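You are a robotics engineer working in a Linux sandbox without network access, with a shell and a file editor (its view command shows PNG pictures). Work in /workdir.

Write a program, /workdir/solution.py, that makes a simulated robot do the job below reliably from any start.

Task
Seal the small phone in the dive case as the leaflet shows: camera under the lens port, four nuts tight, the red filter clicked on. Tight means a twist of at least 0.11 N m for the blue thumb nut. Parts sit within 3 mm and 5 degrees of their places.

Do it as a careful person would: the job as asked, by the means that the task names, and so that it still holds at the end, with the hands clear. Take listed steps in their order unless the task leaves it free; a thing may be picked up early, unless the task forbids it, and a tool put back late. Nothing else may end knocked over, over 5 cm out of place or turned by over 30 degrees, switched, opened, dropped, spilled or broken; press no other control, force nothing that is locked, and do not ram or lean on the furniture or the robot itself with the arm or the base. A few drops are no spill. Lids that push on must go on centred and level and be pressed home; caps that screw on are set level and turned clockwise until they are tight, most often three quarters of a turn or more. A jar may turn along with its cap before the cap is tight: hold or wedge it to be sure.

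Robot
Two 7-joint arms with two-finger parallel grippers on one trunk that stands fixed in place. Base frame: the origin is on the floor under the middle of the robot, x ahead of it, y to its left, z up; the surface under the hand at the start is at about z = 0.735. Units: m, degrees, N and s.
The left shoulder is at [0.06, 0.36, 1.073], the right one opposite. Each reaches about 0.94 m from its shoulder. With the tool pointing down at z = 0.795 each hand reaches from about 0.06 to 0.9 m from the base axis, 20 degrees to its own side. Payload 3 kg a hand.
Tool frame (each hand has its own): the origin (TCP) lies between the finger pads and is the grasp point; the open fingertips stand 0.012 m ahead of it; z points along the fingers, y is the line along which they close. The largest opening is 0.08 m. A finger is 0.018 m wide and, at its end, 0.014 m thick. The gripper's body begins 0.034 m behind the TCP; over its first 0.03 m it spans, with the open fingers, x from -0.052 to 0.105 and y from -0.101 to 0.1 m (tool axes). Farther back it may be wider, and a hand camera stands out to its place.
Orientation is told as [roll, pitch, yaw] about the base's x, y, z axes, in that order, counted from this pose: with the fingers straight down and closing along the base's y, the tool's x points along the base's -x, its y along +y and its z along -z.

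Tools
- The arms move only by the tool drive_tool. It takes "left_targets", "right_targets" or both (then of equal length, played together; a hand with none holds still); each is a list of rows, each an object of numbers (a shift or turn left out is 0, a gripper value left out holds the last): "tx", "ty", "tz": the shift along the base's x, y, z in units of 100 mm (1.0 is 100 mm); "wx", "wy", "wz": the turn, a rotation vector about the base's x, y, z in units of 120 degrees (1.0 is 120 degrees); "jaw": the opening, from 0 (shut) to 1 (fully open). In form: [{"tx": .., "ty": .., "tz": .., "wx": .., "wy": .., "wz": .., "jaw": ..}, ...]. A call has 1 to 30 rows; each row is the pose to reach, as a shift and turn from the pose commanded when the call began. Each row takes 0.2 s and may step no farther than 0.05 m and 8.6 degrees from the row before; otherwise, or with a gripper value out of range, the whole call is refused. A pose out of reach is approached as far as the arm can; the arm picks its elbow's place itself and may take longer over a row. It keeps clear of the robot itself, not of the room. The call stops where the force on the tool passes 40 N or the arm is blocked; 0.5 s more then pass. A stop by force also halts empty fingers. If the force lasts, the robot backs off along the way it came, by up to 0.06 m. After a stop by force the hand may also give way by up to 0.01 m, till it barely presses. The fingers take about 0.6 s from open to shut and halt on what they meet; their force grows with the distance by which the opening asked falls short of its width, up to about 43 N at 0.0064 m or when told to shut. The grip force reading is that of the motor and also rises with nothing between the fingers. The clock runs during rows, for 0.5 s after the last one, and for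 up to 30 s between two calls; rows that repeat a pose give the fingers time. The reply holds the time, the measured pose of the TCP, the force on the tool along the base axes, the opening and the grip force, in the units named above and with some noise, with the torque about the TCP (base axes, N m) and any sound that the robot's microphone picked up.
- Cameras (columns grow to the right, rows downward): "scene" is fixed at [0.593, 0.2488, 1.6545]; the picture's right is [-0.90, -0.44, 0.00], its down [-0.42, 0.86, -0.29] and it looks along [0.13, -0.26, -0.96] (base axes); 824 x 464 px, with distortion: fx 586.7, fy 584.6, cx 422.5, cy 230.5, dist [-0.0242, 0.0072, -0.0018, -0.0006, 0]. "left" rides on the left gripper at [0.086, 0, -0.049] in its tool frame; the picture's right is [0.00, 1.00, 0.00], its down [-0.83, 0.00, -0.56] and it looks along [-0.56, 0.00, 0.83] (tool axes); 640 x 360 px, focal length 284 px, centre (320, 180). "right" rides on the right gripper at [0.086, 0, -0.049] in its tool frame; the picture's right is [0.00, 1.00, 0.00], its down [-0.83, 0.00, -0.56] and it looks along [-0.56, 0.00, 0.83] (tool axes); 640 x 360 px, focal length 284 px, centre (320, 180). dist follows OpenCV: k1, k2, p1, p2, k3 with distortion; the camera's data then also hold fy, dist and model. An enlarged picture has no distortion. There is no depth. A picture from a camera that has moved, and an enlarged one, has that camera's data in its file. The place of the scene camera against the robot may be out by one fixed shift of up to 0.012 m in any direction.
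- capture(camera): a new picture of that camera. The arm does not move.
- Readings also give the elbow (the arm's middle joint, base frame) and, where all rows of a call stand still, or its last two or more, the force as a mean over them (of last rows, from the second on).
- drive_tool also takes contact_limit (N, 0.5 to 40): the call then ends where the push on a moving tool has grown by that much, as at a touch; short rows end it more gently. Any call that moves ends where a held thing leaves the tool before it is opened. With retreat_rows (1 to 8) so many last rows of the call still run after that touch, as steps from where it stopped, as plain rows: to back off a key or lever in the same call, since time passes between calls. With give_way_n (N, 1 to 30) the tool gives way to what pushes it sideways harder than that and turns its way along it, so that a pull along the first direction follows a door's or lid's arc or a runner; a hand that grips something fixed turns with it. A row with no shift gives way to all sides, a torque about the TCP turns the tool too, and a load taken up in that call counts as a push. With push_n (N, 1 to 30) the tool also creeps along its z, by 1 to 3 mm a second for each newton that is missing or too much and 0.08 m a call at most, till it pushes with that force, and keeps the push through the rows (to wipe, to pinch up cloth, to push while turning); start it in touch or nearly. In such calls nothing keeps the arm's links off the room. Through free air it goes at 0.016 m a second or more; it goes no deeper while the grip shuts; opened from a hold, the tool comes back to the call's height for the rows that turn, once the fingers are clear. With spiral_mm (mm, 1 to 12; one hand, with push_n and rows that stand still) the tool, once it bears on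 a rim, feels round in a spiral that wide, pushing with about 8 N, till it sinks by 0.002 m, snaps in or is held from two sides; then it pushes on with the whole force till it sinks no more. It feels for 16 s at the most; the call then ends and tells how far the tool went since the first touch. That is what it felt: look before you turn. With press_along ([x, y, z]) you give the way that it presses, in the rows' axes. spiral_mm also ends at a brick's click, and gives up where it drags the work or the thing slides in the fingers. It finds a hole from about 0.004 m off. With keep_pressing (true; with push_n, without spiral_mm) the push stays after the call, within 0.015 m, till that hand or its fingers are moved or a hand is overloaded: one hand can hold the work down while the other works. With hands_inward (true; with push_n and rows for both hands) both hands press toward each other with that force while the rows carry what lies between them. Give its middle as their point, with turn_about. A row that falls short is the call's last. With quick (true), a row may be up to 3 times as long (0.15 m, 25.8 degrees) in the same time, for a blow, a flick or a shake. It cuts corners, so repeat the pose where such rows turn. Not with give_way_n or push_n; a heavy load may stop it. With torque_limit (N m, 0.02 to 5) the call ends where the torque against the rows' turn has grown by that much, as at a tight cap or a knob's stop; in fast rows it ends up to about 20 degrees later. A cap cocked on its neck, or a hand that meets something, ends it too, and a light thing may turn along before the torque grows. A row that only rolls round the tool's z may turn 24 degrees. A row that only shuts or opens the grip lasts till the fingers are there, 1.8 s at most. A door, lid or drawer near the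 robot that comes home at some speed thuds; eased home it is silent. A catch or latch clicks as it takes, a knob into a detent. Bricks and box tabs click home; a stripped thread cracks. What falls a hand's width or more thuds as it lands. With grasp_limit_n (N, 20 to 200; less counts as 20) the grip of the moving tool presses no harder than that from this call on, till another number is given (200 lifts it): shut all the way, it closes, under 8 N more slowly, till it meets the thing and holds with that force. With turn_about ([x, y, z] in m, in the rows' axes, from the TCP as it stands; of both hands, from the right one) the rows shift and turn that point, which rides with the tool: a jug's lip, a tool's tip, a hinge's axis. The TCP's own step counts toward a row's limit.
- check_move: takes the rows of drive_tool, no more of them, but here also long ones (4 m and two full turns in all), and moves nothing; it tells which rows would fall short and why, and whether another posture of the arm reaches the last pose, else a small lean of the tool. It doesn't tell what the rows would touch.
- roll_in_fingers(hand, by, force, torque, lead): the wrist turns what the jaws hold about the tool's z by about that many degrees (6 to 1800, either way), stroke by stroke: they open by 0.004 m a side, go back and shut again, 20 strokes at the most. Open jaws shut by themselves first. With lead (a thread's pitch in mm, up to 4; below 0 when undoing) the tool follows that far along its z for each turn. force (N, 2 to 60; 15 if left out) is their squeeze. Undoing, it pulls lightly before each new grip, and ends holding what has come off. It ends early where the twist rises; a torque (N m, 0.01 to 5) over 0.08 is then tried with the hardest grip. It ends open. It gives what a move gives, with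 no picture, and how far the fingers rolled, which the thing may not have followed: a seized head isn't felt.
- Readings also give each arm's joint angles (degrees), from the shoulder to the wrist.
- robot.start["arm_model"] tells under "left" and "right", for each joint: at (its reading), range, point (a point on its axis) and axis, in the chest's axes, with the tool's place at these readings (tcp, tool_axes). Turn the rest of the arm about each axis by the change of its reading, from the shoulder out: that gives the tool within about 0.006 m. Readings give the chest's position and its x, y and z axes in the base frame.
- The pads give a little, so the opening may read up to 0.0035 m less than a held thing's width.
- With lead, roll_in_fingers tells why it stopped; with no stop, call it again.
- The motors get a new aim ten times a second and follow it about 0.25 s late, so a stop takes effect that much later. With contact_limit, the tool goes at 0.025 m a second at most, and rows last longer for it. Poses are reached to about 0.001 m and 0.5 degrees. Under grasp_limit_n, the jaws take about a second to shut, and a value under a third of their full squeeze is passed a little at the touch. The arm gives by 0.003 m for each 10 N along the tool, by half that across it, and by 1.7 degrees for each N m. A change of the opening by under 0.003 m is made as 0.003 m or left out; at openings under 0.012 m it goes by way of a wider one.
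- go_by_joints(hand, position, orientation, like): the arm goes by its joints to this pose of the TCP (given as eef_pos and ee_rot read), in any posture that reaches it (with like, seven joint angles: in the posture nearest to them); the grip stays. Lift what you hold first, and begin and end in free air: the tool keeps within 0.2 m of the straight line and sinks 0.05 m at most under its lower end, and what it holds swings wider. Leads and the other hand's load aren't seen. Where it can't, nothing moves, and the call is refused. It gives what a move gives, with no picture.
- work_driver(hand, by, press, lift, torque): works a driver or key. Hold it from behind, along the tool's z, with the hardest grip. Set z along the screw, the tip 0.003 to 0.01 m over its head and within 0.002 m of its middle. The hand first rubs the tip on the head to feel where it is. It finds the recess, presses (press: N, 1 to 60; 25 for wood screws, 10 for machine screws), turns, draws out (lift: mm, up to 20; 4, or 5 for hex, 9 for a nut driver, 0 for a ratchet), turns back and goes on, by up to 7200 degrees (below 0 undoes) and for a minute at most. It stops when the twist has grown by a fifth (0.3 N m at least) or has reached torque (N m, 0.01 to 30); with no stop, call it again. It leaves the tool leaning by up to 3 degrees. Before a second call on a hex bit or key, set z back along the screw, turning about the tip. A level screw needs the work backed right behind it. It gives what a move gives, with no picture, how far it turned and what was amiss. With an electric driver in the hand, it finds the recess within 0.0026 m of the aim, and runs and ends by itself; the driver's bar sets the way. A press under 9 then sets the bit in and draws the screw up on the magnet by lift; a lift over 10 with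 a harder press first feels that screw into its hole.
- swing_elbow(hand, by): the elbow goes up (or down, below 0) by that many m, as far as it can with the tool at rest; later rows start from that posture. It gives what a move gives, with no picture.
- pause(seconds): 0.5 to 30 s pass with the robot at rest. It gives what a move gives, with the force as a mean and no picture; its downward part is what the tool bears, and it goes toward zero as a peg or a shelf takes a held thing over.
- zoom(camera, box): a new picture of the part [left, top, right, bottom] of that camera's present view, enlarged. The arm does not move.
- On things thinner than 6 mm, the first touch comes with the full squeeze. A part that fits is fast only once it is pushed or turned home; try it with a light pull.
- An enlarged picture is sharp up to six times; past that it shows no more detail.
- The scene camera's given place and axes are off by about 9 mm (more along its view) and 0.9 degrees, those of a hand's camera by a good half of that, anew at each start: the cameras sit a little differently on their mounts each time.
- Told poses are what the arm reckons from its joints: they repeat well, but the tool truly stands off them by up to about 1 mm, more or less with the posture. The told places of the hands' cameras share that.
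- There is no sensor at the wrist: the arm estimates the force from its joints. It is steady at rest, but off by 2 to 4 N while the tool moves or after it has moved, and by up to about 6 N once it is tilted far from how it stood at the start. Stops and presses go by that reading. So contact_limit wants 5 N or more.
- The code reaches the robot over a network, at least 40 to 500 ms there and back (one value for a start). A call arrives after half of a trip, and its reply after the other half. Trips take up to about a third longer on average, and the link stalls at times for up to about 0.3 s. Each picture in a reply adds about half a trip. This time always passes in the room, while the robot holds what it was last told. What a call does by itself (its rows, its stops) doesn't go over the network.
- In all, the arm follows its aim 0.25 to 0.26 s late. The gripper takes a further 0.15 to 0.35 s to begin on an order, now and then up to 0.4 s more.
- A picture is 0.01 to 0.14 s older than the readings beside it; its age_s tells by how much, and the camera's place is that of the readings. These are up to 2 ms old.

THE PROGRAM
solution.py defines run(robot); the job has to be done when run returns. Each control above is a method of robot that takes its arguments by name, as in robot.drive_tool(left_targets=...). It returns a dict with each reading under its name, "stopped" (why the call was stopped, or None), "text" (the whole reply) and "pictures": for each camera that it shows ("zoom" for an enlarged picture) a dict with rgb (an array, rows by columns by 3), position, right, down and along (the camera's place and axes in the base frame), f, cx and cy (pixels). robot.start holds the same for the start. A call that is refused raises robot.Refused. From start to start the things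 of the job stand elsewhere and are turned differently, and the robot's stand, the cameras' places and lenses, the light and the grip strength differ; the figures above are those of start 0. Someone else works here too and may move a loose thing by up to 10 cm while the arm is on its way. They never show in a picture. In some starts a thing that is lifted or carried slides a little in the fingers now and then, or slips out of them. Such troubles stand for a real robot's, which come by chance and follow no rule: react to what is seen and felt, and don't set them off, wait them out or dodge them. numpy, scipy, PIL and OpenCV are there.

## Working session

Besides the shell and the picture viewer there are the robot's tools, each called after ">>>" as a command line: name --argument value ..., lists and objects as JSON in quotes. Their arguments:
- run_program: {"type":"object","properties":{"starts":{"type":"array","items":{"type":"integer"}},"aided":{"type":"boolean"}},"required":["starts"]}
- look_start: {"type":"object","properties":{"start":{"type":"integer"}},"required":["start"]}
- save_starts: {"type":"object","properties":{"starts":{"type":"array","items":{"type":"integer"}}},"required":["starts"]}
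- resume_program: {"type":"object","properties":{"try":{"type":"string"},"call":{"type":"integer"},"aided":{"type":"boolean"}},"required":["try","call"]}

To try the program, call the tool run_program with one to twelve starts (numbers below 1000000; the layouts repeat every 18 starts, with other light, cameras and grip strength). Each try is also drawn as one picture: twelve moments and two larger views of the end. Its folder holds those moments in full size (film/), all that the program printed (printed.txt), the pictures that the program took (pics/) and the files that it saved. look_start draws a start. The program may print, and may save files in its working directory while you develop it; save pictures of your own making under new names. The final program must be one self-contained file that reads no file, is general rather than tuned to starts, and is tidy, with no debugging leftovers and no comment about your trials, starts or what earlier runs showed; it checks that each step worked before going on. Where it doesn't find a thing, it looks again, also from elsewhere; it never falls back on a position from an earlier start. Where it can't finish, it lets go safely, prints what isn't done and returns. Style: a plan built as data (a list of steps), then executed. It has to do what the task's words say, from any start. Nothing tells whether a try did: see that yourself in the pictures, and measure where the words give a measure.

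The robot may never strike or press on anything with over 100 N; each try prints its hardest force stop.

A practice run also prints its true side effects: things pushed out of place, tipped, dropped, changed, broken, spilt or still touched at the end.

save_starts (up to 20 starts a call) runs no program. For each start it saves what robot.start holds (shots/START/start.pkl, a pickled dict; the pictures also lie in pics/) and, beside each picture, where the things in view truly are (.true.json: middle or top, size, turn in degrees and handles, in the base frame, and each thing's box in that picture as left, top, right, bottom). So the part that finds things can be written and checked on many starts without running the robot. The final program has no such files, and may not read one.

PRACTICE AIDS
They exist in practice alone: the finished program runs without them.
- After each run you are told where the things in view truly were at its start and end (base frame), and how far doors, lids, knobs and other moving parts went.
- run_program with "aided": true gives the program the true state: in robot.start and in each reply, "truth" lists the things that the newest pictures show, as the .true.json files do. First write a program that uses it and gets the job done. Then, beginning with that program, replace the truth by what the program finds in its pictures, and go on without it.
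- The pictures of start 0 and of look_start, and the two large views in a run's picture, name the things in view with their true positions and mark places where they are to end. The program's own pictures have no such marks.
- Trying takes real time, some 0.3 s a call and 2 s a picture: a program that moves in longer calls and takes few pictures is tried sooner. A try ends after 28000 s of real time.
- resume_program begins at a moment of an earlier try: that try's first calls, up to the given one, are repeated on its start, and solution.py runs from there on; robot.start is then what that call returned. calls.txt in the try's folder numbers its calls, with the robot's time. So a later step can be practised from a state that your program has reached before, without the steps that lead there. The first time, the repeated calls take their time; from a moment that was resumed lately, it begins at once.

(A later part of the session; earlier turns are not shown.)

```bash
cd /workdir; cat w/e2.py w/e3.py w/e3h.py w/e4.py w/e5.py w/e5h.py w/t1.py w/tile.py w/mont.py; ls runs runs/020*; tail -30 runs/020*/printed.txt
```

```text
np.set_printoptions(suppress=True)
def calib(a,W):
    shots=[]
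    for yaw,pitch,d in ((0,10,.2),(-90,15,.16),(-90,-15,.22),(-180,0,.2),(-45,-20,.17)):
        a.move(viewpose(W[:3,3]+[0,0,.012],d,yaw*a.sign,pitch,28))
        shots.append(a.look(place(W,CASE_BODY),1.2))
    Wa,s=fit_edges(shots,CASE_EDGES,W,FREE,[10*MM,6*MM,3*MM,1.5*MM,.8*MM,.5*MM],np.array([.005]*3+[.01]*3))
    print(a.side,show(Wa),sc(s),a.mount.round(5).tolist())
    return Wa
def best_yaw(a,Ts): return min(Ts,key=a.twist)
def run(robot):
    link=Link(robot); L,R=Arm(link,'left'),Arm(link,'right')
    T={t['name']:t for t in robot.start['truth']}
    t=T['dive housing']; H=nudged(level([*t['centre'][:2],0.741],t['yaw']+90),[.0075,0,0,0,0,0])
    R.move(tool([0.4,-0.36,1.05],0))
    G=H@tool([-0.0725,0,0.022],-90)
    L.move(shifted(G,UP*.05),gap=.036); L.move(G,contact_limit=10); L.jaws(0); L.move(shifted(G,UP*.035),step=.008)
    W=level([0.40,0,0.735],0); G2=W@inverse(H)@G
    L.move(shifted(G2,UP*.04),step=.015); L.move(shifted(G2,-UP*.004),contact_limit=6); L.jaws(.036); L.move(shifted(G2,UP*.08))
    WL=calib(L,W)
    t=T['small teal phone']; X=level([*t['centre'][:2],0.741],t['yaw']+90); shots=[]
    for yaw,pitch,d in ((-90,-15,.18),(0,10,.17),):
        L.move(viewpose(X[:3,3],d,yaw,pitch,28),gap=.075); shots.append(L.look(place(X,PHONE_BODY),1.2))
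    X,s=fit_edges(shots,PHONE_EDGES,X,FREE,[5*MM,3*MM,1.5*MM,.8*MM,.5*MM]); print(show(X),sc(s),t)
    X=level(X[:3,3],yaw_of(X))
    G=X@tool([0,0,.0145],180)
    L.move(shifted(G,UP*.04)); L.move(G,contact_limit=10); say('at phone',L); L.jaws(0); say('grip',L)
    held=inverse(L.tcp)@X
    L.move(shifted(G,UP*.04),step=.008); say('lift',L)
    sh=L.look(place(L.tcp@held,PHONE_BODY)); X2,s=fit_edges([sh],PHONE_EDGES,L.tcp@held,FREE/3,[3*MM,1.5*MM,.8*MM,.5*MM]); print(show(inverse(L.tcp@held)@X2),sc(s)); draw('held_phone',sh,X2,PHONE_EDGES)
    held=inverse(L.tcp)@X2
    WL=level(WL[:3,3],yaw_of(WL))
    P=WL@pose([0,0,.004])@inverse(held)
    L.move(shifted(P,UP*.045),step=.015); L.settle(shifted(P,UP*.018)); say('above',L); L.look(); print('goal',show(P@pose(R=TOOL_DOWN)))
    L.move(shifted(L.aim,-UP*.021),contact_limit=8); say('down',L); L.look()
    L.jaws(.059); say('open',L); L.move(shifted(L.aim,UP*.06),step=.008); say('up',L)
    L.move(viewpose(W[:3,3]+[0,0,.012],.17,-90,10,28)); sh=L.look(place(W,CASE_BODY))
    W2,s=fit_edges([sh],{k:CASE_EDGES[k] for k in('body','gasket')},WL,FREE,[3*MM,1.5*MM,.8*MM,.5*MM]); print(show(W2),sc(s))
    X,s=fit_edges([sh],PHONE_EDGES,W2@pose([0,0,.004]),FREE,[3*MM,1.5*MM,.8*MM,.5*MM]); print(show(inverse(W2)@X),sc(s))
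    truth(link,'')
    L.move(tool([0.4,0.36,1.05],0))
    shots=[]; a=R; E={k:CASE_EDGES[k] for k in('body','gasket')}
    for yaw,pitch,d in ((0,10,.2),(-90,15,.16),(-90,-15,.22),(-180,0,.2),(-45,-20,.17)):
        a.move(viewpose(W[:3,3]+[0,0,.012],d,yaw*a.sign,pitch,28))
        shots.append(a.look(place(W,CASE_BODY),1.2))
    WR,s=fit_edges(shots,E,W,FREE,[10*MM,6*MM,3*MM,1.5*MM,.8*MM,.5*MM],np.array([.005]*3+[.01]*3))
    print(a.side,show(WR),sc(s),a.mount.round(5).tolist()); WR=level(WR[:3,3],yaw_of(WR))
    t=T['clear housing lid']; X=level([*t['centre'][:2],0.741],t['yaw']+90); shots=[]
    for yaw,pitch,d in ((90,-15,.18),(0,10,.17),):
        R.move(viewpose(X[:3,3],d,yaw,pitch,28),gap=.04); shots.append(R.look(place(X,stack(LID_HANDLE,LID_PORT)),1.2))
    X,s=fit_edges(shots,LID_EDGES,X,FREE,[5*MM,3*MM,1.5*MM,.8*MM,.5*MM]); print(show(X),sc(s),t)
    X=level(X[:3,3],yaw_of(X))
    G=X@tool([-.004,0,.0195],180)
    print('twist',R.twist(G))
    R.move(shifted(G,UP*.04)); R.move(G,contact_limit=10); say('at lid',R); R.jaws(0); say('grip',R)
    held=inverse(R.tcp)@X
    R.move(shifted(G,UP*.05),step=.008); say('lift',R)
    sh=R.look(place(R.tcp@held,stack(LID_HANDLE,LID_PORT))); X2,s=fit_edges([sh],LID_EDGES,R.tcp@held,FREE/6,[3*MM,1.5*MM,.8*MM,.5*MM]); print(show(inverse(R.tcp@held)@X2),sc(s)); draw('held_lid',sh,X2,LID_EDGES); keep('held_lid',[sh,R.look()])
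    P=WR@pose([0,0,.016])@inverse(held)
    R.move(shifted(P,UP*.045),step=.015); R.settle(shifted(P,UP*.018)); say('above',R); keep('lid_above',[R.look()]); print('goal',show(P@pose(R=TOOL_DOWN)))
    R.move(shifted(R.aim,-UP*.022),contact_limit=8); say('down',R); R.look()
    R.jaws(.035); say('open',R); R.move(shifted(R.aim,UP*.06),step=.008); say('up',R)
    R.move(viewpose(W[:3,3]+[0,0,.012],.17,90,10,28)); sh=R.look(place(W,CASE_BODY))
    W2,s=fit_edges([sh],E,WR,FREE,[3*MM,1.5*MM,.8*MM,.5*MM]); print(show(W2),sc(s))
    X,s=fit_edges([sh],LID_EDGES,W2@pose([0,0,.016]),FREE,[3*MM,1.5*MM,.8*MM,.5*MM]); print(show(inverse(W2)@X),sc(s))
    R.move(tool([0.4,-0.36,1.05],0))
    truth(link,'')
np.set_printoptions(suppress=True)
E2={k:CASE_EDGES[k] for k in('body','gasket')}
def find_case(a,W,views=((-90,10,.17),(0,5,.2))):
    shots=[]
    for yaw,pitch,d in views:
        a.move(viewpose(W[:3,3]+[0,0,.012],d,yaw*a.sign,pitch,28)); shots.append(a.look(place(W,CASE_BODY),1.2))
    Wa,s=fit_edges(shots,E2,W,FREE,[6*MM,3*MM,1.5*MM,.8*MM,.5*MM]); print('case',show(Wa),sc(s))
    return level(Wa[:3,3],yaw_of(Wa))
def find_knob(a,P,B,col,views=((-60,-10,.16),(0,0,.15))):
    shots=[]
    for yaw,pitch,d in views:
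        a.move(viewpose(P,d,yaw*a.sign,pitch,34),gap=.03 if col=='blue' else .05); shots.append(a.look(B+P,1.8))
    vs=[(sh,silhouette(sh,col,B+P)) for sh in shots]
    X,m=min([fit_silhouettes(vs,B,level(P,ph),FREE) for ph in (0,10,20)],key=lambda f:f[1]); print(col,show(X),m*1e3)
    return level(X[:3,3],yaw_of(X))
def in_hand(a,held,B,col,name):
    T=a.tcp@held; sh=a.look(place(T,B),1.8)
    X,m=fit_silhouettes([(sh,silhouette(sh,col,place(T,B)))],B,T,np.array([.002,.002,.001,.03,.03,.3])); print('in hand',show(inverse(T)@X),m*1e3,(inverse(a.tcp)@X)[:3,3].round(5)); draw(name,sh,X,B); keep(name,[sh])
    return inverse(a.tcp)@X
def run(robot):
    link=Link(robot); L,R=Arm(link,'left'),Arm(link,'right')
    L.mount=np.array([0.00254, 0.00075, 0.00532, -0.00581, -0.0002, -0.00289])
    R.mount=np.array([0.00216, 0.00017, -0.00166, -0.00625, -0.01432, 0.0087])
    W=find_case(L,level([.399,.0015,.7346],.5))
    X=find_knob(L,np.array([0.533,0.072,0.7465]),NUT_BODY,'blue')
    G=tool(X[:3,3]+[0,0,.009],-30)
    L.move(shifted(G,UP*.04)); L.move(G,contact_limit=10); say('at',L); L.jaws(0); say('grip',L)
    held=inverse(L.tcp)@X
    L.move(shifted(G,UP*.04),step=.01)
    held=in_hand(L,held,NUT_BODY,'blue','held_nut')
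    S=place(W,[.073,.038,.030+.0055])
    P=tool([0,0,0],-30); P=shifted(P,S-place(P,held[:3,3]))
    L.move(shifted(P,UP*.03),step=.015); L.settle(shifted(P,UP*.004)); say('above',L); print('goal',P[:3,3]); L.look(place(L.tcp@held,NUT_BODY),2.5)
    L.move(shifted(L.aim,-UP*.016),contact_limit=6); say('down',L); L.look(place(L.tcp@held,NUT_BODY),2.5)
    for i in range(3):
        link.call('roll_in_fingers',hand='left',by=720,force=15,torque=0.14,lead=0.8); say('roll',L); L.aim=L.tcp
        L.look(place(L.tcp@held,NUT_BODY),2.5); truth(link,'nut',near=S,cam='left'); truth(link,'housing',cam='left')
        if 'tight' in link.readings['text'] or 'twist' in link.readings['text']: break
    L.move(shifted(L.aim,UP*.05),step=.01)
    W=find_case(L,W)
    truth(link,'',cam='left')
np.set_printoptions(suppress=True)
E2={k:CASE_EDGES[k] for k in('body','gasket')}
def find_case(a,W,views=((-90,10,.17),(0,5,.2))):
    shots=[]
    for yaw,pitch,d in views:
        a.move(viewpose(W[:3,3]+[0,0,.012],d,yaw*a.sign,pitch,28)); shots.append(a.look(place(W,CASE_BODY),1.2))
    Wa,s=fit_edges(shots,E2,W,FREE,[6*MM,3*MM,1.5*MM,.8*MM,.5*MM]); print('case',show(Wa),sc(s))
    return level(Wa[:3,3],yaw_of(Wa))
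def find_knob(a,P,B,col,views=((-60,-10,.16),(0,0,.15))):
    shots=[]
    for yaw,pitch,d in views:
        a.move(viewpose(P,d,yaw*a.sign,pitch,34),gap=.03 if col=='blue' else .05); shots.append(a.look(B+P,1.8))
    vs=[(sh,silhouette(sh,col,B+P)) for sh in shots]
    X,m=min([fit_silhouettes(vs,B,level(P,ph),FREE) for ph in (0,10,20)],key=lambda f:f[1]); print(col,show(X),m*1e3)
    return level(X[:3,3],yaw_of(X))
def in_hand(a,held,B,col,name):
    T=a.tcp@held; sh=a.look(place(T,B),1.8)
    X,m=fit_silhouettes([(sh,silhouette(sh,col,place(T,B)))],B,T,np.array([.002,.002,.001,.03,.03,.3])); print('in hand',show(inverse(T)@X),m*1e3,(inverse(a.tcp)@X)[:3,3].round(5)); draw(name,sh,X,B); keep(name,[sh])
    return inverse(a.tcp)@X
def hold_pose(W,sx,sy,heading,lean,flip):
    d=np.array([np.cos(heading*DEG),np.sin(heading*DEG),0])
    T=tool([0,0,0],heading+flip,np.cross(UP,d)*lean*DEG)
    return shifted(T,place(W,[sx,sy,.021])-place(T,[.009 if flip else -.009,0,.012]))
def run(robot):
    robot.start["arm_model"]=robot.start.get("arm_model",{s:{"point":[[0.06,0.36*k,0]]} for s,k in (("left",1),("right",-1))})
    link=Link(robot); link.call('pause',seconds=0.5); L,R=Arm(link,'left'),Arm(link,'right')
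    p=L.tcp[:3,3].copy()
    W=level([.398,.005,.7346],.5)
    R.jaws(0)
    for stud in ((1,1),(-1,1)):
      q=place(W,[.073*stud[0],.038*stud[1],.0365])
      L.move(shifted(L.aim,UP*.04),tool(q+UP*.04,-90))
      if stud[0]==1: L.move(tool(q,-90))
      else: L.move(tool(q+UP*.01,-90))
      for ly in (-70,-110,-150,-30):
        L.move(tool(L.aim[:3,3],ly))
        for off,flip,leans in ((0,180,(15,30)),(35,180,(15,30)),(60,180,(15,30)),(65,0,(30,45,60)),(90,0,(30,45,60))):
          res=[]; head=-90-off*stud[0]
          for lean in leans:
            G=hold_pose(W,-.060*stud[0],-.042,head,lean,flip)
            d=np.array([np.cos(head*DEG),np.sin(head*DEG),0])
            A=shifted(G,np.array([0,-.2,.06]))
            rows=R.path(R.aim,A,.2,60)+R.path(A,shifted(G,UP*.02),.05,60)+[G]
            t=link.call('check_move',**R.rows(rows))['text']
            res.append('ok' if 'every row' in t else f'/{len(rows)} '+t.split('short:')[1][:90])
          print(stud,ly,head,flip,res)
def run(robot):
    robot.start["arm_model"]=robot.start.get("arm_model",{s:{"point":[[0.06,0.36*k,0]]} for s,k in (("left",1),("right",-1))})
    link=Link(robot); link.call('pause',seconds=0.5); L,R=Arm(link,'left'),Arm(link,'right')
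    L.mount=np.array([0.00254, 0.00075, 0.00532, -0.00581, -0.0002, -0.00289])
    L.move(shifted(L.aim,UP*.05)); W=find_case(L,level([.398,.005,.7346],.5))
    sh=L.look(place(W,LID_PORT+[0,0,.016]),3)
    Ld,s=fit_edges([sh],LID_EDGES,W@pose([0,0,.016]),np.array([.002,.002,.0003,.003,.003,.01]),[2*MM,1*MM,.5*MM]); print('lid',show(inverse(W)@Ld),sc(s))
    X=find_knob(L,np.array([0.524,0.163,0.7475]),FILTER_BODY,'red')
    G=tool(X[:3,3]+[0,0,.0085],0)
    L.move(shifted(G,UP*.04)); L.move(G,contact_limit=10); L.jaws(0); say('grip',L)
    held=inverse(L.tcp)@X
    L.move(shifted(G,UP*.04),step=.01)
    held=in_hand(L,held,FILTER_BODY,'red','held_f')
    S=place(Ld,[.0441,0,.015+.0065])
    P=tool([0,0,0],0); P=shifted(P,S-place(P,held[:3,3]))
    L.move(shifted(P,UP*.03),step=.015); L.settle(shifted(P,UP*.004)); say('above',L); print('goal',P[:3,3]); L.look(place(L.tcp@held,FILTER_BODY),2)
    L.move(shifted(L.aim,-UP*.014),contact_limit=6); say('down',L); L.look(place(L.tcp@held,FILTER_BODY),2); truth(link,'filter',cam='left')
    L.jaws(.042); L.move(shifted(L.aim,UP*.025),step=.01); truth(link,'filter',cam='left'); L.jaws(0)
    L.move(shifted(L.aim,-UP*.025),contact_limit=6); say('touch',L)
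    for f in (10,15,20,25,30):
        L.follow([L.aim]*6,push_n=f); say(f'push {f}',L); truth(link,'filter',cam='left')
        print({k:v for k,v in link.readings.items() if not k.startswith(('left','right','chest','text','truth','pictures'))})
    L.move(shifted(L.aim,UP*.05),gap=.03)
    X=find_knob(L,S,FILTER_BODY,'red',((-90,-20,.14),(0,-20,.14))); print(show(inverse(W)@X))
    # a nut turned over: lay it on its side, then on its head
    X=find_knob(L,np.array([0.526,0.232,0.7465]),NUT_BODY,'blue')
    ax=np.array([1.,0,0]); Q=np.array([.58,.2,.741])
    def lean(p,a): return tool(p,-90,ax*a*DEG)
    G=lean(X[:3,3],45); G=G@pose([0,0,-.001])
    G=shifted(G,UP*(0.7425-min(place(G,fingers(.02)[0])[:,2])))
    print(link.call('check_move',**L.rows([G]))['text'][:200])
def ladder(link,L,R,W,ts,cage=.008,lean=0):
    S=place(W,[.073,.038,.0265]); p=S+UP*.0095
    def st(tag):
        ex=[l for l in link.readings['text'].split('\n') if not l.startswith(('left_','right_','time_s','chest')) and 'allow a turn' not in l]
        ts={t['name']:t for t in sorted(link.call('capture',camera='left')['truth'],key=lambda t:-dist(t['centre'],S))}
        r=link.readings
        print(tag,r['time_s'],r['left_eef_pos'],'yaw',r['left_ee_rot'][2],'F',r['left_ft_force'],r['right_ft_force'],'nut',ts['blue thumb nut']['yaw'],'case',ts.get('dive housing',{}).get('yaw'),ts.get('dive housing',{}).get('centre'),[e[:60] for e in ex])
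    L.move(tool(p+UP*.03,-130),gap=.028); L.settle(tool(p,-130))
    d=unit(place(W,[-.073,-.038,0])-place(W,[.073,.038,0]))
    G=tool(place(W,[-.073,-.038,.036]),27,np.cross(UP,d)*lean*DEG)
    print(R.move(shifted(G,np.array([0,-.2,.06])),shifted(G,UP*.025),gap=.03)); say('hold',R)
    print(R.move(G,contact_limit=8)); R.jaws(cage); say('hold',R)
    link.call('capture',camera='scene'); link.call('capture',camera='right'); st('start')
    for t in ts:
        L.aim=L.tcp; print(L.settle(tool(p,-130)) or '',end='')
        link.call('roll_in_fingers',hand='left',by=45,force=15 if t<.1 else 60,torque=t,lead=0.8); st(t)
from offl import *
import json
def load(p,mount,gap=.06):
    j=json.load(open(p+'.json')); a=FA(); a.mount=np.array(mount); a.gap=gap
    j['rgb']=cv2.imread(p+'.png')[:,:,::-1]
    axes=np.stack([j[k] for k in ("right","down","along")],1)
    a.tcp=pose(j['position'],axes)@inverse(CAMERA)
    return Shot(j,a)
if __name__=='__main__':
    sh=load('/workdir/runs/010_start7/pics/050_zoom',[0.00254, 0.00075, 0.00532, -0.00581, -0.0002, -0.00289])
    W=level([.39858,.00158,.73455],.79)
    T=W@pose([0,0,.004])
    draw('/workdir/w/a',sh,T,PHONE_EDGES)
    for r in ([3*MM],[3*MM,1.5*MM],[1.5*MM,.8*MM],[3*MM,1.5*MM,.8*MM,.5*MM]):
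        X,s=fit_edges([sh],PHONE_EDGES,T,FREE,r); print(show(inverse(W)@X),sc(s))
    draw('/workdir/w/b',sh,X,PHONE_EDGES)
    cv2.imwrite('/workdir/w/c.png',np.clip(128+sh.channel('teal')*400,0,255))
import cv2,numpy as np,sys
n=int(sys.argv[1]); w=int(sys.argv[2]); fs=sys.argv[3:]
a=[cv2.imread(f) for f in fs]
h=max(int(x.shape[0]*w/x.shape[1]) for x in a)
b=[]
for x,f in zip(a,fs):
    y=cv2.resize(x,(w,int(x.shape[0]*w/x.shape[1])),interpolation=cv2.INTER_AREA); z=np.zeros((h,w,3),np.uint8); z[:y.shape[0]]=y
    cv2.putText(z,f.split('/')[-1][:-4],(4,14),0,0.45,(255,0,255),1); b.append(z)
while len(b)%n: b.append(np.zeros_like(b[0]))
cv2.imwrite('/workdir/w/v.png',np.vstack([np.hstack(b[i:i+n]) for i in range(0,len(b),n)]))
import pickle, numpy as np, cv2, json
ims=[]
for s in range(18):
    d=pickle.load(open(f'shots/{s}/start.pkl','rb'))
    im=d['pictures']['scene']['rgb'][:,:,::-1].copy()
    cv2.putText(im,str(s),(10,30),0,1,(0,0,255),2)
    ims.append(im)
    th={}
    for c in ('scene','left','right'):
        for t in json.load(open(f'shots/{s}/pics/000_{c}.true.json'))['things']:
            th[(t['name'],tuple(t['centre']))]=t
    print('---',s,d['left_eef_pos'],d['right_eef_pos'],d['pictures']['scene']['position'])
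    for k,t in sorted(th.items()):
        print('   ',t['name'],t['centre'],t['size'],t['yaw'],t['tilt'],t['foot_top_z'])
for k in range(3):
    cv2.imwrite(f'w/m{k}.png',np.vstack([np.hstack(ims[k*6+2*i:k*6+2*i+2]) for i in range(3)]))
runs:
002_start0
003_start7
004_start7
005_start17
006_start0
007_start0
008_start12
009_start7
010_start7
011_start7
012_start7
013_start7
014_start7
015_start7
016_start7
017_start7
018_start7
019_start7
020_start7

runs/020_start7:
calls.txt
film
film.png
held_f.pkl
held_f.png
pics
printed.txt
solution.py
case [397.59   5.11 734.12] yaw 1.10 tilt 0.41 {'body': 0.92, 'gasket': 0.96}
lid [ 0.18  0.3  16.35] yaw -0.24 tilt 0.10 {'handle': 1.0, 'port': 1.0, 'bore': 1.0}
red [523.18 163.75 747.12] yaw 1.89 tilt 1.02 0.08073422782661709
grip 323.3 [0.5236, 0.1636, 0.7558] [0.1, 0.1, -0.1] F [-1.6, -0.4, 0.9] M [0.19, -0.35, 0.03] gap 0.0338 26.2 
in hand [ 0.64 -0.17 -0.84] yaw 1.76 tilt 1.21 0.4216448164302775 [-0.00024 -0.00002  0.00952]
above 330.1 [0.4419, 0.0056, 0.7862] [0.1, 0.1, -0.1] F [-0.5, -1.4, 0.2] M [0.18, -0.11, 0.0] gap 0.0338 25.6 
goal [0.44157373 0.00609794 0.78156755]
down 331.4 [0.4419, 0.0059, 0.7809] [0.1, 0.1, -0.1] F [-0.3, -0.2, 0.5] M [0.26, 0.02, 0.04] gap 0.0338 26.0 ["stopped in row 1 (left hand): the force on the tool changed by as much as was asked; the commanded pose now lies on the row's line, as far along as the tool got"]
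    true red lens filter [0.442, 0.005, 0.773] 35.0 1 [0.766, 0.779] 
    true red lens filter [0.442, 0.005, 0.766] 35.0 0 [0.759, 0.772] 
touch 337.6 [0.4421, 0.0053, 0.7843] [0.1, 0.1, -0.1] F [0.2, -1.1, 2.1] M [0.27, -0.04, 0.0] gap 0.0 20.5 ["stopped in row 3 (left hand): the force on the tool changed by as much as was asked; the commanded pose now lies on the row's line, as far along as the tool got"]
push 10 339.4 [0.4423, 0.0051, 0.784] [0.1, 0.1, -0.1] F [-2.4, 1.4, 12.0] M [0.3, -0.01, 0.0] gap 0.0 20.4 
    true red lens filter [0.443, 0.005, 0.766] 35.0 0 [0.759, 0.772] 
{'stopped': None, 'time_s': 339.4}
push 15 341.3 [0.4423, 0.0051, 0.7839] [0.1, 0.1, -0.1] F [-3.1, 1.9, 14.6] M [0.32, 0.0, 0.01] gap 0.0 20.8 
    true red lens filter [0.443, 0.005, 0.765] 35.0 0 [0.759, 0.772] 
{'stopped': None, 'time_s': 341.3}
push 20 343.2 [0.4423, 0.0054, 0.783] [0.2, 0.1, -0.1] F [-4.2, 2.6, 17.5] M [0.38, 0.06, 0.03] gap 0.0 20.7 ['heard: snap']
    true red lens filter [0.443, 0.005, 0.764] 35.0 0 [0.758, 0.771] 
{'stopped': None, 'time_s': 343.2, 'heard': 'snap'}
push 25 345.1 [0.4423, 0.0053, 0.7829] [0.1, 0.0, -0.1] F [-5.6, 3.9, 24.0] M [0.42, 0.09, 0.03] gap 0.0 20.9 
    true red lens filter [0.443, 0.005, 0.764] 35.0 0 [0.758, 0.771] 
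{'stopped': None, 'time_s': 345.1}
push 30 347.1 [0.4424, 0.0052, 0.7828] [0.1, 0.0, -0.1] F [-7.7, 6.0, 31.2] M [0.47, 0.13, 0.02] gap 0.0 20.3 
    true red lens filter [0.443, 0.005, 0.764] 35.0 0 [0.758, 0.771] 
{'stopped': None, 'time_s': 347.1}
red [442.28   5.87 764.07] yaw 23.91 tilt 0.09 0.08508742755655889
[44.7  -0.1  29.94] yaw 22.81 tilt 0.00
blue [525.5  232.52 745.82] yaw 22.39 tilt 0.59 0.09505644889279807
every row is in reach
```

View /workdir/start0/pics/000_scene.png

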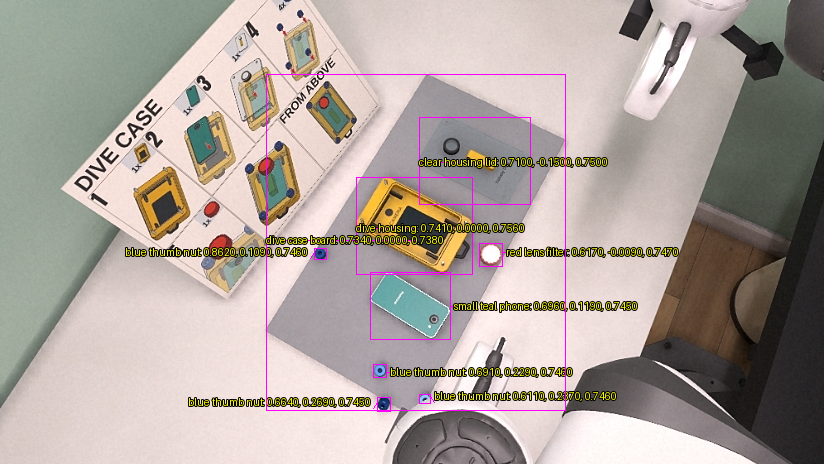

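```bash
cd /workdir; python w/mont.py | grep -v board | cut -c1-120; cat runs/016*/printed.txt | cut -c1-260 | tail -40
```

```text
--- 0 [0.5666, 0.2732, 1.0492] [0.5337, -0.2067, 1.064] [0.593  0.2488 1.6545]
    blue thumb nut [0.611, 0.237, 0.746] [0.018, 0.018, 0.011] -15.0 0 [0.741, 0.752]
    blue thumb nut [0.664, 0.269, 0.745] [0.018, 0.018, 0.011] 28.0 43 [0.733, 0.757]
    blue thumb nut [0.691, 0.229, 0.746] [0.018, 0.018, 0.011] 174.0 0 [0.741, 0.752]
    blue thumb nut [0.862, 0.109, 0.746] [0.018, 0.018, 0.011] 175.0 0 [0.741, 0.752]
    clear housing lid [0.71, -0.15, 0.75] [0.1, 0.166, 0.018] -92.0 0 [0.741, 0.759]
    dive housing [0.741, 0.0, 0.756] [0.1, 0.181, 0.03] -93.0 0 [0.741, 0.771]
    red lens filter [0.617, -0.009, 0.747] [0.035, 0.035, 0.013] -2.0 0 [0.741, 0.754]
    small teal phone [0.696, 0.119, 0.745] [0.056, 0.118, 0.009] 85.0 0 [0.741, 0.75]
--- 1 [0.5161, 0.1829, 1.0666] [0.5739, -0.2875, 1.0413] [ 0.4865 -0.0713  1.6728]
    blue thumb nut [0.61, 0.018, 0.746] [0.018, 0.018, 0.011] 9.0 0 [0.741, 0.752]
    blue thumb nut [0.691, 0.165, 0.746] [0.018, 0.018, 0.011] -104.0 0 [0.741, 0.752]
    blue thumb nut [0.803, 0.214, 0.746] [0.018, 0.018, 0.011] -12.0 0 [0.741, 0.752]
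    blue thumb nut [0.888, 0.056, 0.743] [0.018, 0.018, 0.011] 82.0 90 [0.732, 0.755]
    clear housing lid [0.755, -0.268, 0.75] [0.1, 0.166, 0.018] -167.0 0 [0.741, 0.759]
    dive housing [0.749, -0.046, 0.756] [0.1, 0.181, 0.03] -89.0 0 [0.741, 0.771]
    red lens filter [0.642, 0.218, 0.746] [0.035, 0.035, 0.013] -156.0 17 [0.733, 0.759]
    small teal phone [0.764, 0.064, 0.745] [0.056, 0.118, 0.009] -75.0 0 [0.741, 0.75]
--- 2 [0.4376, 0.2923, 1.0352] [0.6331, -0.1218, 1.0515] [0.3239 0.1106 1.6778]
    blue thumb nut [0.496, 0.307, 0.743] [0.018, 0.018, 0.011] -63.0 22 [0.734, 0.753]
    blue thumb nut [0.584, 0.322, 0.746] [0.018, 0.018, 0.011] 0.0 0 [0.741, 0.752]
    blue thumb nut [0.587, 0.203, 0.746] [0.018, 0.018, 0.011] -178.0 0 [0.741, 0.752]
    blue thumb nut [0.772, 0.265, 0.746] [0.018, 0.018, 0.011] 95.0 0 [0.741, 0.752]
    clear housing lid [0.574, -0.11, 0.75] [0.1, 0.166, 0.018] 43.0 0 [0.741, 0.759]
    dive case leaflet [0.921, -0.022, 0.868] [0.42, 0.193, 0.265] -93.0 0 [0.735, 1.0]
    dive housing [0.638, 0.124, 0.756] [0.1, 0.181, 0.03] -93.0 0 [0.741, 0.771]
    red lens filter [0.499, 0.237, 0.747] [0.035, 0.035, 0.013] 172.0 19 [0.735, 0.759]
    small teal phone [0.679, 0.31, 0.745] [0.056, 0.118, 0.009] 148.0 0 [0.741, 0.75]
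--- 3 [0.558, 0.1145, 1.0575] [0.5223, -0.2473, 1.0287] [0.519  0.5527 1.3805]
    blue thumb nut [0.571, 0.104, 0.746] [0.018, 0.018, 0.011] -84.0 0 [0.741, 0.752]
    blue thumb nut [0.579, 0.148, 0.746] [0.018, 0.018, 0.011] 17.0 0 [0.741, 0.752]
    blue thumb nut [0.635, 0.16, 0.746] [0.018, 0.018, 0.011] 147.0 0 [0.741, 0.752]
    blue thumb nut [0.774, 0.015, 0.746] [0.018, 0.018, 0.011] 173.0 0 [0.741, 0.752]
    clear housing lid [0.685, -0.292, 0.75] [0.1, 0.166, 0.018] 144.0 0 [0.741, 0.759]
    dive housing [0.647, -0.095, 0.756] [0.1, 0.181, 0.03] -90.0 0 [0.741, 0.771]
    red lens filter [0.737, 0.14, 0.747] [0.035, 0.035, 0.013] 40.0 0 [0.741, 0.754]
    small teal phone [0.606, 0.024, 0.745] [0.056, 0.118, 0.009] -64.0 0 [0.741, 0.75]
--- 4 [0.5833, 0.1943, 0.9939] [0.5538, -0.3257, 1.0884] [0.2054 0.7431 1.6044]
    blue thumb nut [0.556, 0.183, 0.746] [0.018, 0.018, 0.011] 50.0 0 [0.741, 0.752]
    blue thumb nut [0.645, 0.012, 0.746] [0.018, 0.018, 0.011] 34.0 0 [0.741, 0.752]
    blue thumb nut [0.693, 0.165, 0.746] [0.018, 0.018, 0.011] 15.0 0 [0.741, 0.752]
    blue thumb nut [0.803, 0.124, 0.746] [0.018, 0.018, 0.011] 158.0 0 [0.741, 0.752]
    clear housing lid [0.638, -0.301, 0.75] [0.1, 0.166, 0.018] -91.0 0 [0.741, 0.759]
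    dive case leaflet [0.975, 0.058, 0.868] [0.42, 0.193, 0.265] -78.0 0 [0.735, 1.0]
    dive housing [0.629, -0.085, 0.756] [0.1, 0.181, 0.03] 100.0 0 [0.741, 0.771]
    red lens filter [0.55, 0.06, 0.747] [0.035, 0.035, 0.013] 28.0 0 [0.741, 0.754]
    small teal phone [0.696, 0.066, 0.745] [0.056, 0.118, 0.009] -91.0 0 [0.741, 0.75]
--- 5 [0.6395, 0.217, 1.0268] [0.5693, -0.3059, 0.9976] [ 0.4959 -0.2686  1.6608]
    blue thumb nut [0.596, -0.027, 0.746] [0.018, 0.018, 0.011] -156.0 0 [0.741, 0.752]
    blue thumb nut [0.609, 0.028, 0.746] [0.018, 0.018, 0.011] -48.0 0 [0.741, 0.752]
    blue thumb nut [0.774, 0.262, 0.744] [0.018, 0.018, 0.011] 123.0 24 [0.734, 0.753]
    blue thumb nut [0.84, 0.215, 0.746] [0.018, 0.018, 0.011] -145.0 0 [0.741, 0.752]
    clear housing lid [0.671, -0.236, 0.75] [0.1, 0.166, 0.018] -115.0 0 [0.741, 0.759]
    dive housing [0.791, -0.051, 0.756] [0.1, 0.181, 0.03] -13.0 0 [0.741, 0.771]
    red lens filter [0.616, 0.161, 0.747] [0.035, 0.035, 0.013] 59.0 0 [0.741, 0.754]
    small teal phone [0.776, 0.137, 0.745] [0.056, 0.118, 0.009] 98.0 0 [0.741, 0.75]
--- 6 [0.539, 0.215, 1.0086] [0.6301, -0.2233, 1.0014] [0.0474 0.8588 1.4586]
    blue thumb nut [0.528, 0.158, 0.746] [0.018, 0.018, 0.011] -94.0 0 [0.741, 0.752]
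    blue thumb nut [0.575, 0.182, 0.746] [0.018, 0.018, 0.011] -145.0 0 [0.741, 0.752]
    blue thumb nut [0.736, 0.239, 0.746] [0.018, 0.018, 0.011] -90.0 0 [0.741, 0.752]
    blue thumb nut [0.784, 0.077, 0.74] [0.018, 0.018, 0.011] -25.0 0 [0.735, 0.746]
    clear housing lid [0.615, -0.204, 0.75] [0.1, 0.166, 0.018] -21.0 0 [0.741, 0.759]
    dive case leaflet [0.914, 0.048, 0.868] [0.42, 0.193, 0.265] -88.0 0 [0.735, 1.0]
    dive housing [0.556, -0.005, 0.756] [0.1, 0.181, 0.03] 110.0 0 [0.741, 0.771]
    red lens filter [0.626, 0.257, 0.746] [0.035, 0.035, 0.013] 126.0 14 [0.733, 0.758]
    small teal phone [0.634, 0.119, 0.745] [0.056, 0.118, 0.009] -89.0 0 [0.741, 0.75]
--- 7 [0.6407, 0.2477, 0.9828] [0.5476, -0.2624, 0.9945] [ 0.4392 -0.0725  1.7182]
    blue thumb nut [0.512, 0.031, 0.746] [0.018, 0.018, 0.011] 70.0 0 [0.741, 0.752]
    blue thumb nut [0.526, 0.232, 0.746] [0.018, 0.018, 0.011] 157.0 0 [0.741, 0.752]
    blue thumb nut [0.533, 0.072, 0.746] [0.018, 0.018, 0.011] 127.0 0 [0.741, 0.752]
    blue thumb nut [0.784, 0.01, 0.744] [0.018, 0.018, 0.011] -109.0 31 [0.733, 0.755]
    clear housing lid [0.686, -0.207, 0.75] [0.1, 0.166, 0.018] 147.0 0 [0.741, 0.759]
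    dive case leaflet [0.941, -0.022, 0.868] [0.42, 0.193, 0.265] -82.0 0 [0.735, 1.0]
    dive housing [0.65, -0.011, 0.756] [0.1, 0.181, 0.03] -93.0 0 [0.741, 0.771]
    red lens filter [0.524, 0.163, 0.747] [0.035, 0.035, 0.013] 35.0 0 [0.741, 0.754]
    small teal phone [0.681, 0.141, 0.745] [0.056, 0.118, 0.009] 91.0 0 [0.741, 0.75]
--- 8 [0.5867, 0.2922, 1.0619] [0.4902, -0.2429, 1.0102] [ 0.4648 -0.0277  1.6711]
    blue thumb nut [0.555, -0.038, 0.746] [0.018, 0.018, 0.011] 35.0 0 [0.741, 0.752]
    blue thumb nut [0.573, 0.22, 0.74] [0.018, 0.018, 0.011] -124.0 0 [0.735, 0.746]
    blue thumb nut [0.707, 0.075, 0.746] [0.018, 0.018, 0.011] 161.0 0 [0.741, 0.752]
    blue thumb nut [0.793, 0.158, 0.74] [0.018, 0.018, 0.011] 127.0 0 [0.735, 0.746]
    clear housing lid [0.663, -0.228, 0.75] [0.1, 0.166, 0.018] -166.0 0 [0.741, 0.759]
    dive housing [0.715, -0.022, 0.756] [0.1, 0.181, 0.03] -84.0 0 [0.741, 0.771]
    red lens filter [0.621, 0.081, 0.747] [0.035, 0.035, 0.013] -31.0 0 [0.741, 0.754]
    small teal phone [0.682, 0.187, 0.745] [0.056, 0.118, 0.009] 10.0 0 [0.741, 0.75]
--- 9 [0.557, 0.151, 0.9828] [0.5124, -0.3164, 0.9814] [ 0.43   -0.1942  1.7295]
    blue thumb nut [0.575, 0.062, 0.746] [0.018, 0.018, 0.011] 47.0 0 [0.741, 0.752]
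    blue thumb nut [0.614, 0.048, 0.746] [0.018, 0.018, 0.011] -16.0 0 [0.741, 0.752]
    blue thumb nut [0.62, -0.023, 0.746] [0.018, 0.018, 0.011] 73.0 0 [0.741, 0.752]
    blue thumb nut [0.833, -0.051, 0.744] [0.018, 0.018, 0.011] 108.0 25 [0.734, 0.753]
    clear housing lid [0.72, -0.339, 0.75] [0.1, 0.166, 0.018] -147.0 0 [0.741, 0.759]
    dive housing [0.558, -0.184, 0.756] [0.1, 0.181, 0.03] -3.0 0 [0.741, 0.771]
    red lens filter [0.549, 0.12, 0.745] [0.035, 0.035, 0.013] 119.0 11 [0.734, 0.755]
    small teal phone [0.765, -0.079, 0.745] [0.056, 0.118, 0.009] -171.0 0 [0.741, 0.75]
--- 10 [0.5075, 0.2065, 1.0538] [0.552, -0.1297, 1.0049] [0.4662 0.1263 1.6457]
    blue thumb nut [0.536, -0.011, 0.746] [0.018, 0.018, 0.011] 121.0 0 [0.741, 0.752]
    blue thumb nut [0.675, 0.237, 0.746] [0.018, 0.018, 0.011] -32.0 0 [0.741, 0.752]
    blue thumb nut [0.744, 0.233, 0.746] [0.018, 0.018, 0.011] -35.0 0 [0.741, 0.752]
    blue thumb nut [0.783, 0.184, 0.743] [0.018, 0.018, 0.011] 119.0 23 [0.734, 0.753]
    clear housing lid [0.608, -0.169, 0.75] [0.1, 0.166, 0.018] -139.0 0 [0.741, 0.759]
    dive case leaflet [0.939, -0.043, 0.868] [0.42, 0.193, 0.265] -98.0 0 [0.735, 1.0]
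    dive housing [0.669, 0.019, 0.756] [0.1, 0.181, 0.03] -108.0 0 [0.741, 0.771]
    red lens filter [0.496, 0.176, 0.745] [0.035, 0.035, 0.013] -81.0 14 [0.734, 0.756]
    small teal phone [0.604, 0.168, 0.745] [0.056, 0.118, 0.009] 105.0 0 [0.741, 0.75]
--- 11 [0.5534, 0.2131, 1.0863] [0.4507, -0.2529, 1.0167] [0.4383 0.7038 1.0629]
    blue thumb nut [0.521, 0.123, 0.746] [0.018, 0.018, 0.011] -114.0 0 [0.741, 0.752]
    blue thumb nut [0.57, 0.167, 0.746] [0.018, 0.018, 0.011] 124.0 0 [0.741, 0.752]
    blue thumb nut [0.743, -0.016, 0.746] [0.018, 0.018, 0.011] -52.0 0 [0.741, 0.752]
    blue thumb nut [0.745, 0.145, 0.746] [0.018, 0.018, 0.011] 106.0 0 [0.741, 0.752]
    clear housing lid [0.661, -0.266, 0.75] [0.1, 0.166, 0.018] 58.0 0 [0.741, 0.759]
    dive housing [0.634, -0.093, 0.756] [0.1, 0.181, 0.03] -91.0 0 [0.741, 0.771]
    red lens filter [0.502, 0.057, 0.747] [0.035, 0.035, 0.013] 114.0 0 [0.741, 0.754]
    small teal phone [0.625, 0.008, 0.745] [0.056, 0.118, 0.009] 99.0 0 [0.741, 0.75]
--- 12 [0.6003, 0.2715, 1.0425] [0.6094, -0.3141, 1.0065] [ 0.3342 -0.1554  2.0493]
    blue thumb nut [0.642, 0.201, 0.746] [0.018, 0.018, 0.011] -121.0 0 [0.741, 0.752]
    blue thumb nut [0.705, 0.013, 0.746] [0.018, 0.018, 0.011] 20.0 0 [0.741, 0.752]
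    blue thumb nut [0.774, 0.276, 0.743] [0.018, 0.018, 0.011] -4.0 90 [0.732, 0.755]
    blue thumb nut [0.778, 0.031, 0.74] [0.018, 0.018, 0.011] 172.0 0 [0.735, 0.746]
    clear housing lid [0.63, -0.189, 0.75] [0.1, 0.166, 0.018] -173.0 0 [0.741, 0.759]
    dive housing [0.553, 0.008, 0.756] [0.1, 0.181, 0.03] 55.0 0 [0.741, 0.771]
    red lens filter [0.67, 0.258, 0.747] [0.035, 0.035, 0.013] -15.0 0 [0.741, 0.754]
    small teal phone [0.544, 0.222, 0.745] [0.056, 0.118, 0.009] -174.0 0 [0.741, 0.75]
--- 13 [0.6277, 0.2027, 1.0633] [0.5739, -0.3526, 1.0288] [ 0.3803 -0.0882  1.7295]
    blue thumb nut [0.55, 0.11, 0.746] [0.018, 0.018, 0.011] -93.0 0 [0.741, 0.752]
    blue thumb nut [0.566, 0.055, 0.746] [0.018, 0.018, 0.011] 44.0 0 [0.741, 0.752]
    blue thumb nut [0.607, 0.144, 0.746] [0.018, 0.018, 0.011] -74.0 0 [0.741, 0.752]
    blue thumb nut [0.796, 0.049, 0.746] [0.018, 0.018, 0.011] 108.0 0 [0.741, 0.752]
    clear housing lid [0.665, -0.364, 0.75] [0.1, 0.166, 0.018] 1.0 0 [0.741, 0.759]
    dive housing [0.635, -0.137, 0.756] [0.1, 0.181, 0.03] -108.0 0 [0.741, 0.771]
    red lens filter [0.592, -0.024, 0.747] [0.035, 0.035, 0.013] -141.0 0 [0.741, 0.754]
    small teal phone [0.703, 0.029, 0.745] [0.056, 0.118, 0.009] -104.0 0 [0.741, 0.75]
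--- 14 [0.5827, 0.2471, 1.032] [0.5816, -0.2596, 1.0152] [ 0.2597 -0.0609  1.7081]
    blue thumb nut [0.656, -0.021, 0.746] [0.018, 0.018, 0.011] -53.0 0 [0.741, 0.752]
    blue thumb nut [0.665, 0.227, 0.746] [0.018, 0.018, 0.011] -171.0 0 [0.741, 0.752]
    blue thumb nut [0.701, 0.213, 0.746] [0.018, 0.018, 0.011] -116.0 0 [0.741, 0.752]
    blue thumb nut [0.77, 0.21, 0.745] [0.018, 0.018, 0.011] -48.0 33 [0.733, 0.756]
    clear housing lid [0.665, -0.263, 0.75] [0.1, 0.166, 0.018] -147.0 0 [0.741, 0.759]
    dive case leaflet [0.919, -0.03, 0.868] [0.42, 0.193, 0.265] -87.0 0 [0.735, 1.0]
    dive housing [0.51, 0.02, 0.756] [0.1, 0.181, 0.03] -151.0 0 [0.741, 0.771]
    red lens filter [0.617, 0.248, 0.747] [0.035, 0.035, 0.013] 63.0 20 [0.733, 0.761]
    small teal phone [0.688, 0.132, 0.745] [0.056, 0.118, 0.009] -93.0 0 [0.741, 0.75]
--- 15 [0.6206, 0.1652, 1.038] [0.5272, -0.3704, 1.0376] [ 0.337  -0.0118  1.6719]
    blue thumb nut [0.546, 0.002, 0.74] [0.018, 0.018, 0.011] -130.0 0 [0.735, 0.746]
    blue thumb nut [0.59, 0.014, 0.746] [0.018, 0.018, 0.011] 163.0 0 [0.741, 0.752]
    blue thumb nut [0.705, -0.001, 0.746] [0.018, 0.018, 0.011] -5.0 0 [0.741, 0.752]
    blue thumb nut [0.821, -0.044, 0.746] [0.018, 0.018, 0.011] -114.0 0 [0.741, 0.752]
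    clear housing lid [0.647, -0.385, 0.75] [0.1, 0.166, 0.018] -27.0 0 [0.741, 0.759]
    dive housing [0.694, -0.185, 0.756] [0.1, 0.181, 0.03] 116.0 0 [0.741, 0.771]
    red lens filter [0.648, -0.046, 0.747] [0.035, 0.035, 0.013] -96.0 0 [0.741, 0.754]
    small teal phone [0.774, 0.081, 0.745] [0.056, 0.118, 0.009] 86.0 10 [0.735, 0.755]
--- 16 [0.6142, 0.2591, 1.0006] [0.4813, -0.196, 0.9885] [ 0.4867 -0.1194  1.7237]
    blue thumb nut [0.596, 0.224, 0.74] [0.018, 0.018, 0.011] 53.0 0 [0.735, 0.746]
    blue thumb nut [0.648, 0.148, 0.746] [0.018, 0.018, 0.011] 148.0 0 [0.741, 0.752]
    blue thumb nut [0.651, 0.101, 0.746] [0.018, 0.018, 0.011] 161.0 0 [0.741, 0.752]
    blue thumb nut [0.885, 0.129, 0.746] [0.018, 0.018, 0.011] 76.0 0 [0.741, 0.752]
    clear housing lid [0.792, -0.244, 0.75] [0.1, 0.166, 0.018] -91.0 0 [0.741, 0.759]
    dive housing [0.695, -0.076, 0.756] [0.1, 0.181, 0.03] 119.0 0 [0.741, 0.771]
    red lens filter [0.658, 0.058, 0.747] [0.035, 0.035, 0.013] -91.0 0 [0.741, 0.754]
    small teal phone [0.79, 0.116, 0.745] [0.056, 0.118, 0.009] -165.0 0 [0.741, 0.75]
--- 17 [0.5939, 0.31, 1.0443] [0.6392, -0.249, 1.046] [ 0.3458 -0.0293  1.7091]
    blue thumb nut [0.512, 0.216, 0.746] [0.018, 0.018, 0.011] -88.0 0 [0.741, 0.752]
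    blue thumb nut [0.617, 0.221, 0.746] [0.018, 0.018, 0.011] 28.0 0 [0.741, 0.752]
    blue thumb nut [0.768, 0.184, 0.746] [0.018, 0.018, 0.011] -118.0 0 [0.741, 0.752]
    blue thumb nut [0.775, 0.269, 0.744] [0.018, 0.018, 0.011] -48.0 35 [0.733, 0.756]
    clear housing lid [0.618, -0.22, 0.75] [0.1, 0.166, 0.018] 17.0 0 [0.741, 0.759]
    dive housing [0.52, 0.012, 0.756] [0.1, 0.181, 0.03] 86.0 0 [0.741, 0.771]
    red lens filter [0.699, 0.182, 0.747] [0.035, 0.035, 0.013] 130.0 0 [0.741, 0.754]
    small teal phone [0.694, -0.018, 0.745] [0.056, 0.118, 0.009] 9.0 0 [0.741, 0.75]
Traceback (most recent call last):
  File "solution.py", line 540, in run
    t=link.call('check_move',**R.rows(rows))['text']
      ~~~~~~~~~^^^^^^^^^^^^^^^^^^^^^^^^^^^^^
  File "solution.py", line 462, in call
    reply = getattr(self.robot, control)(**arguments)
Refused: the rows must be a list of 1 to 30 entries
```

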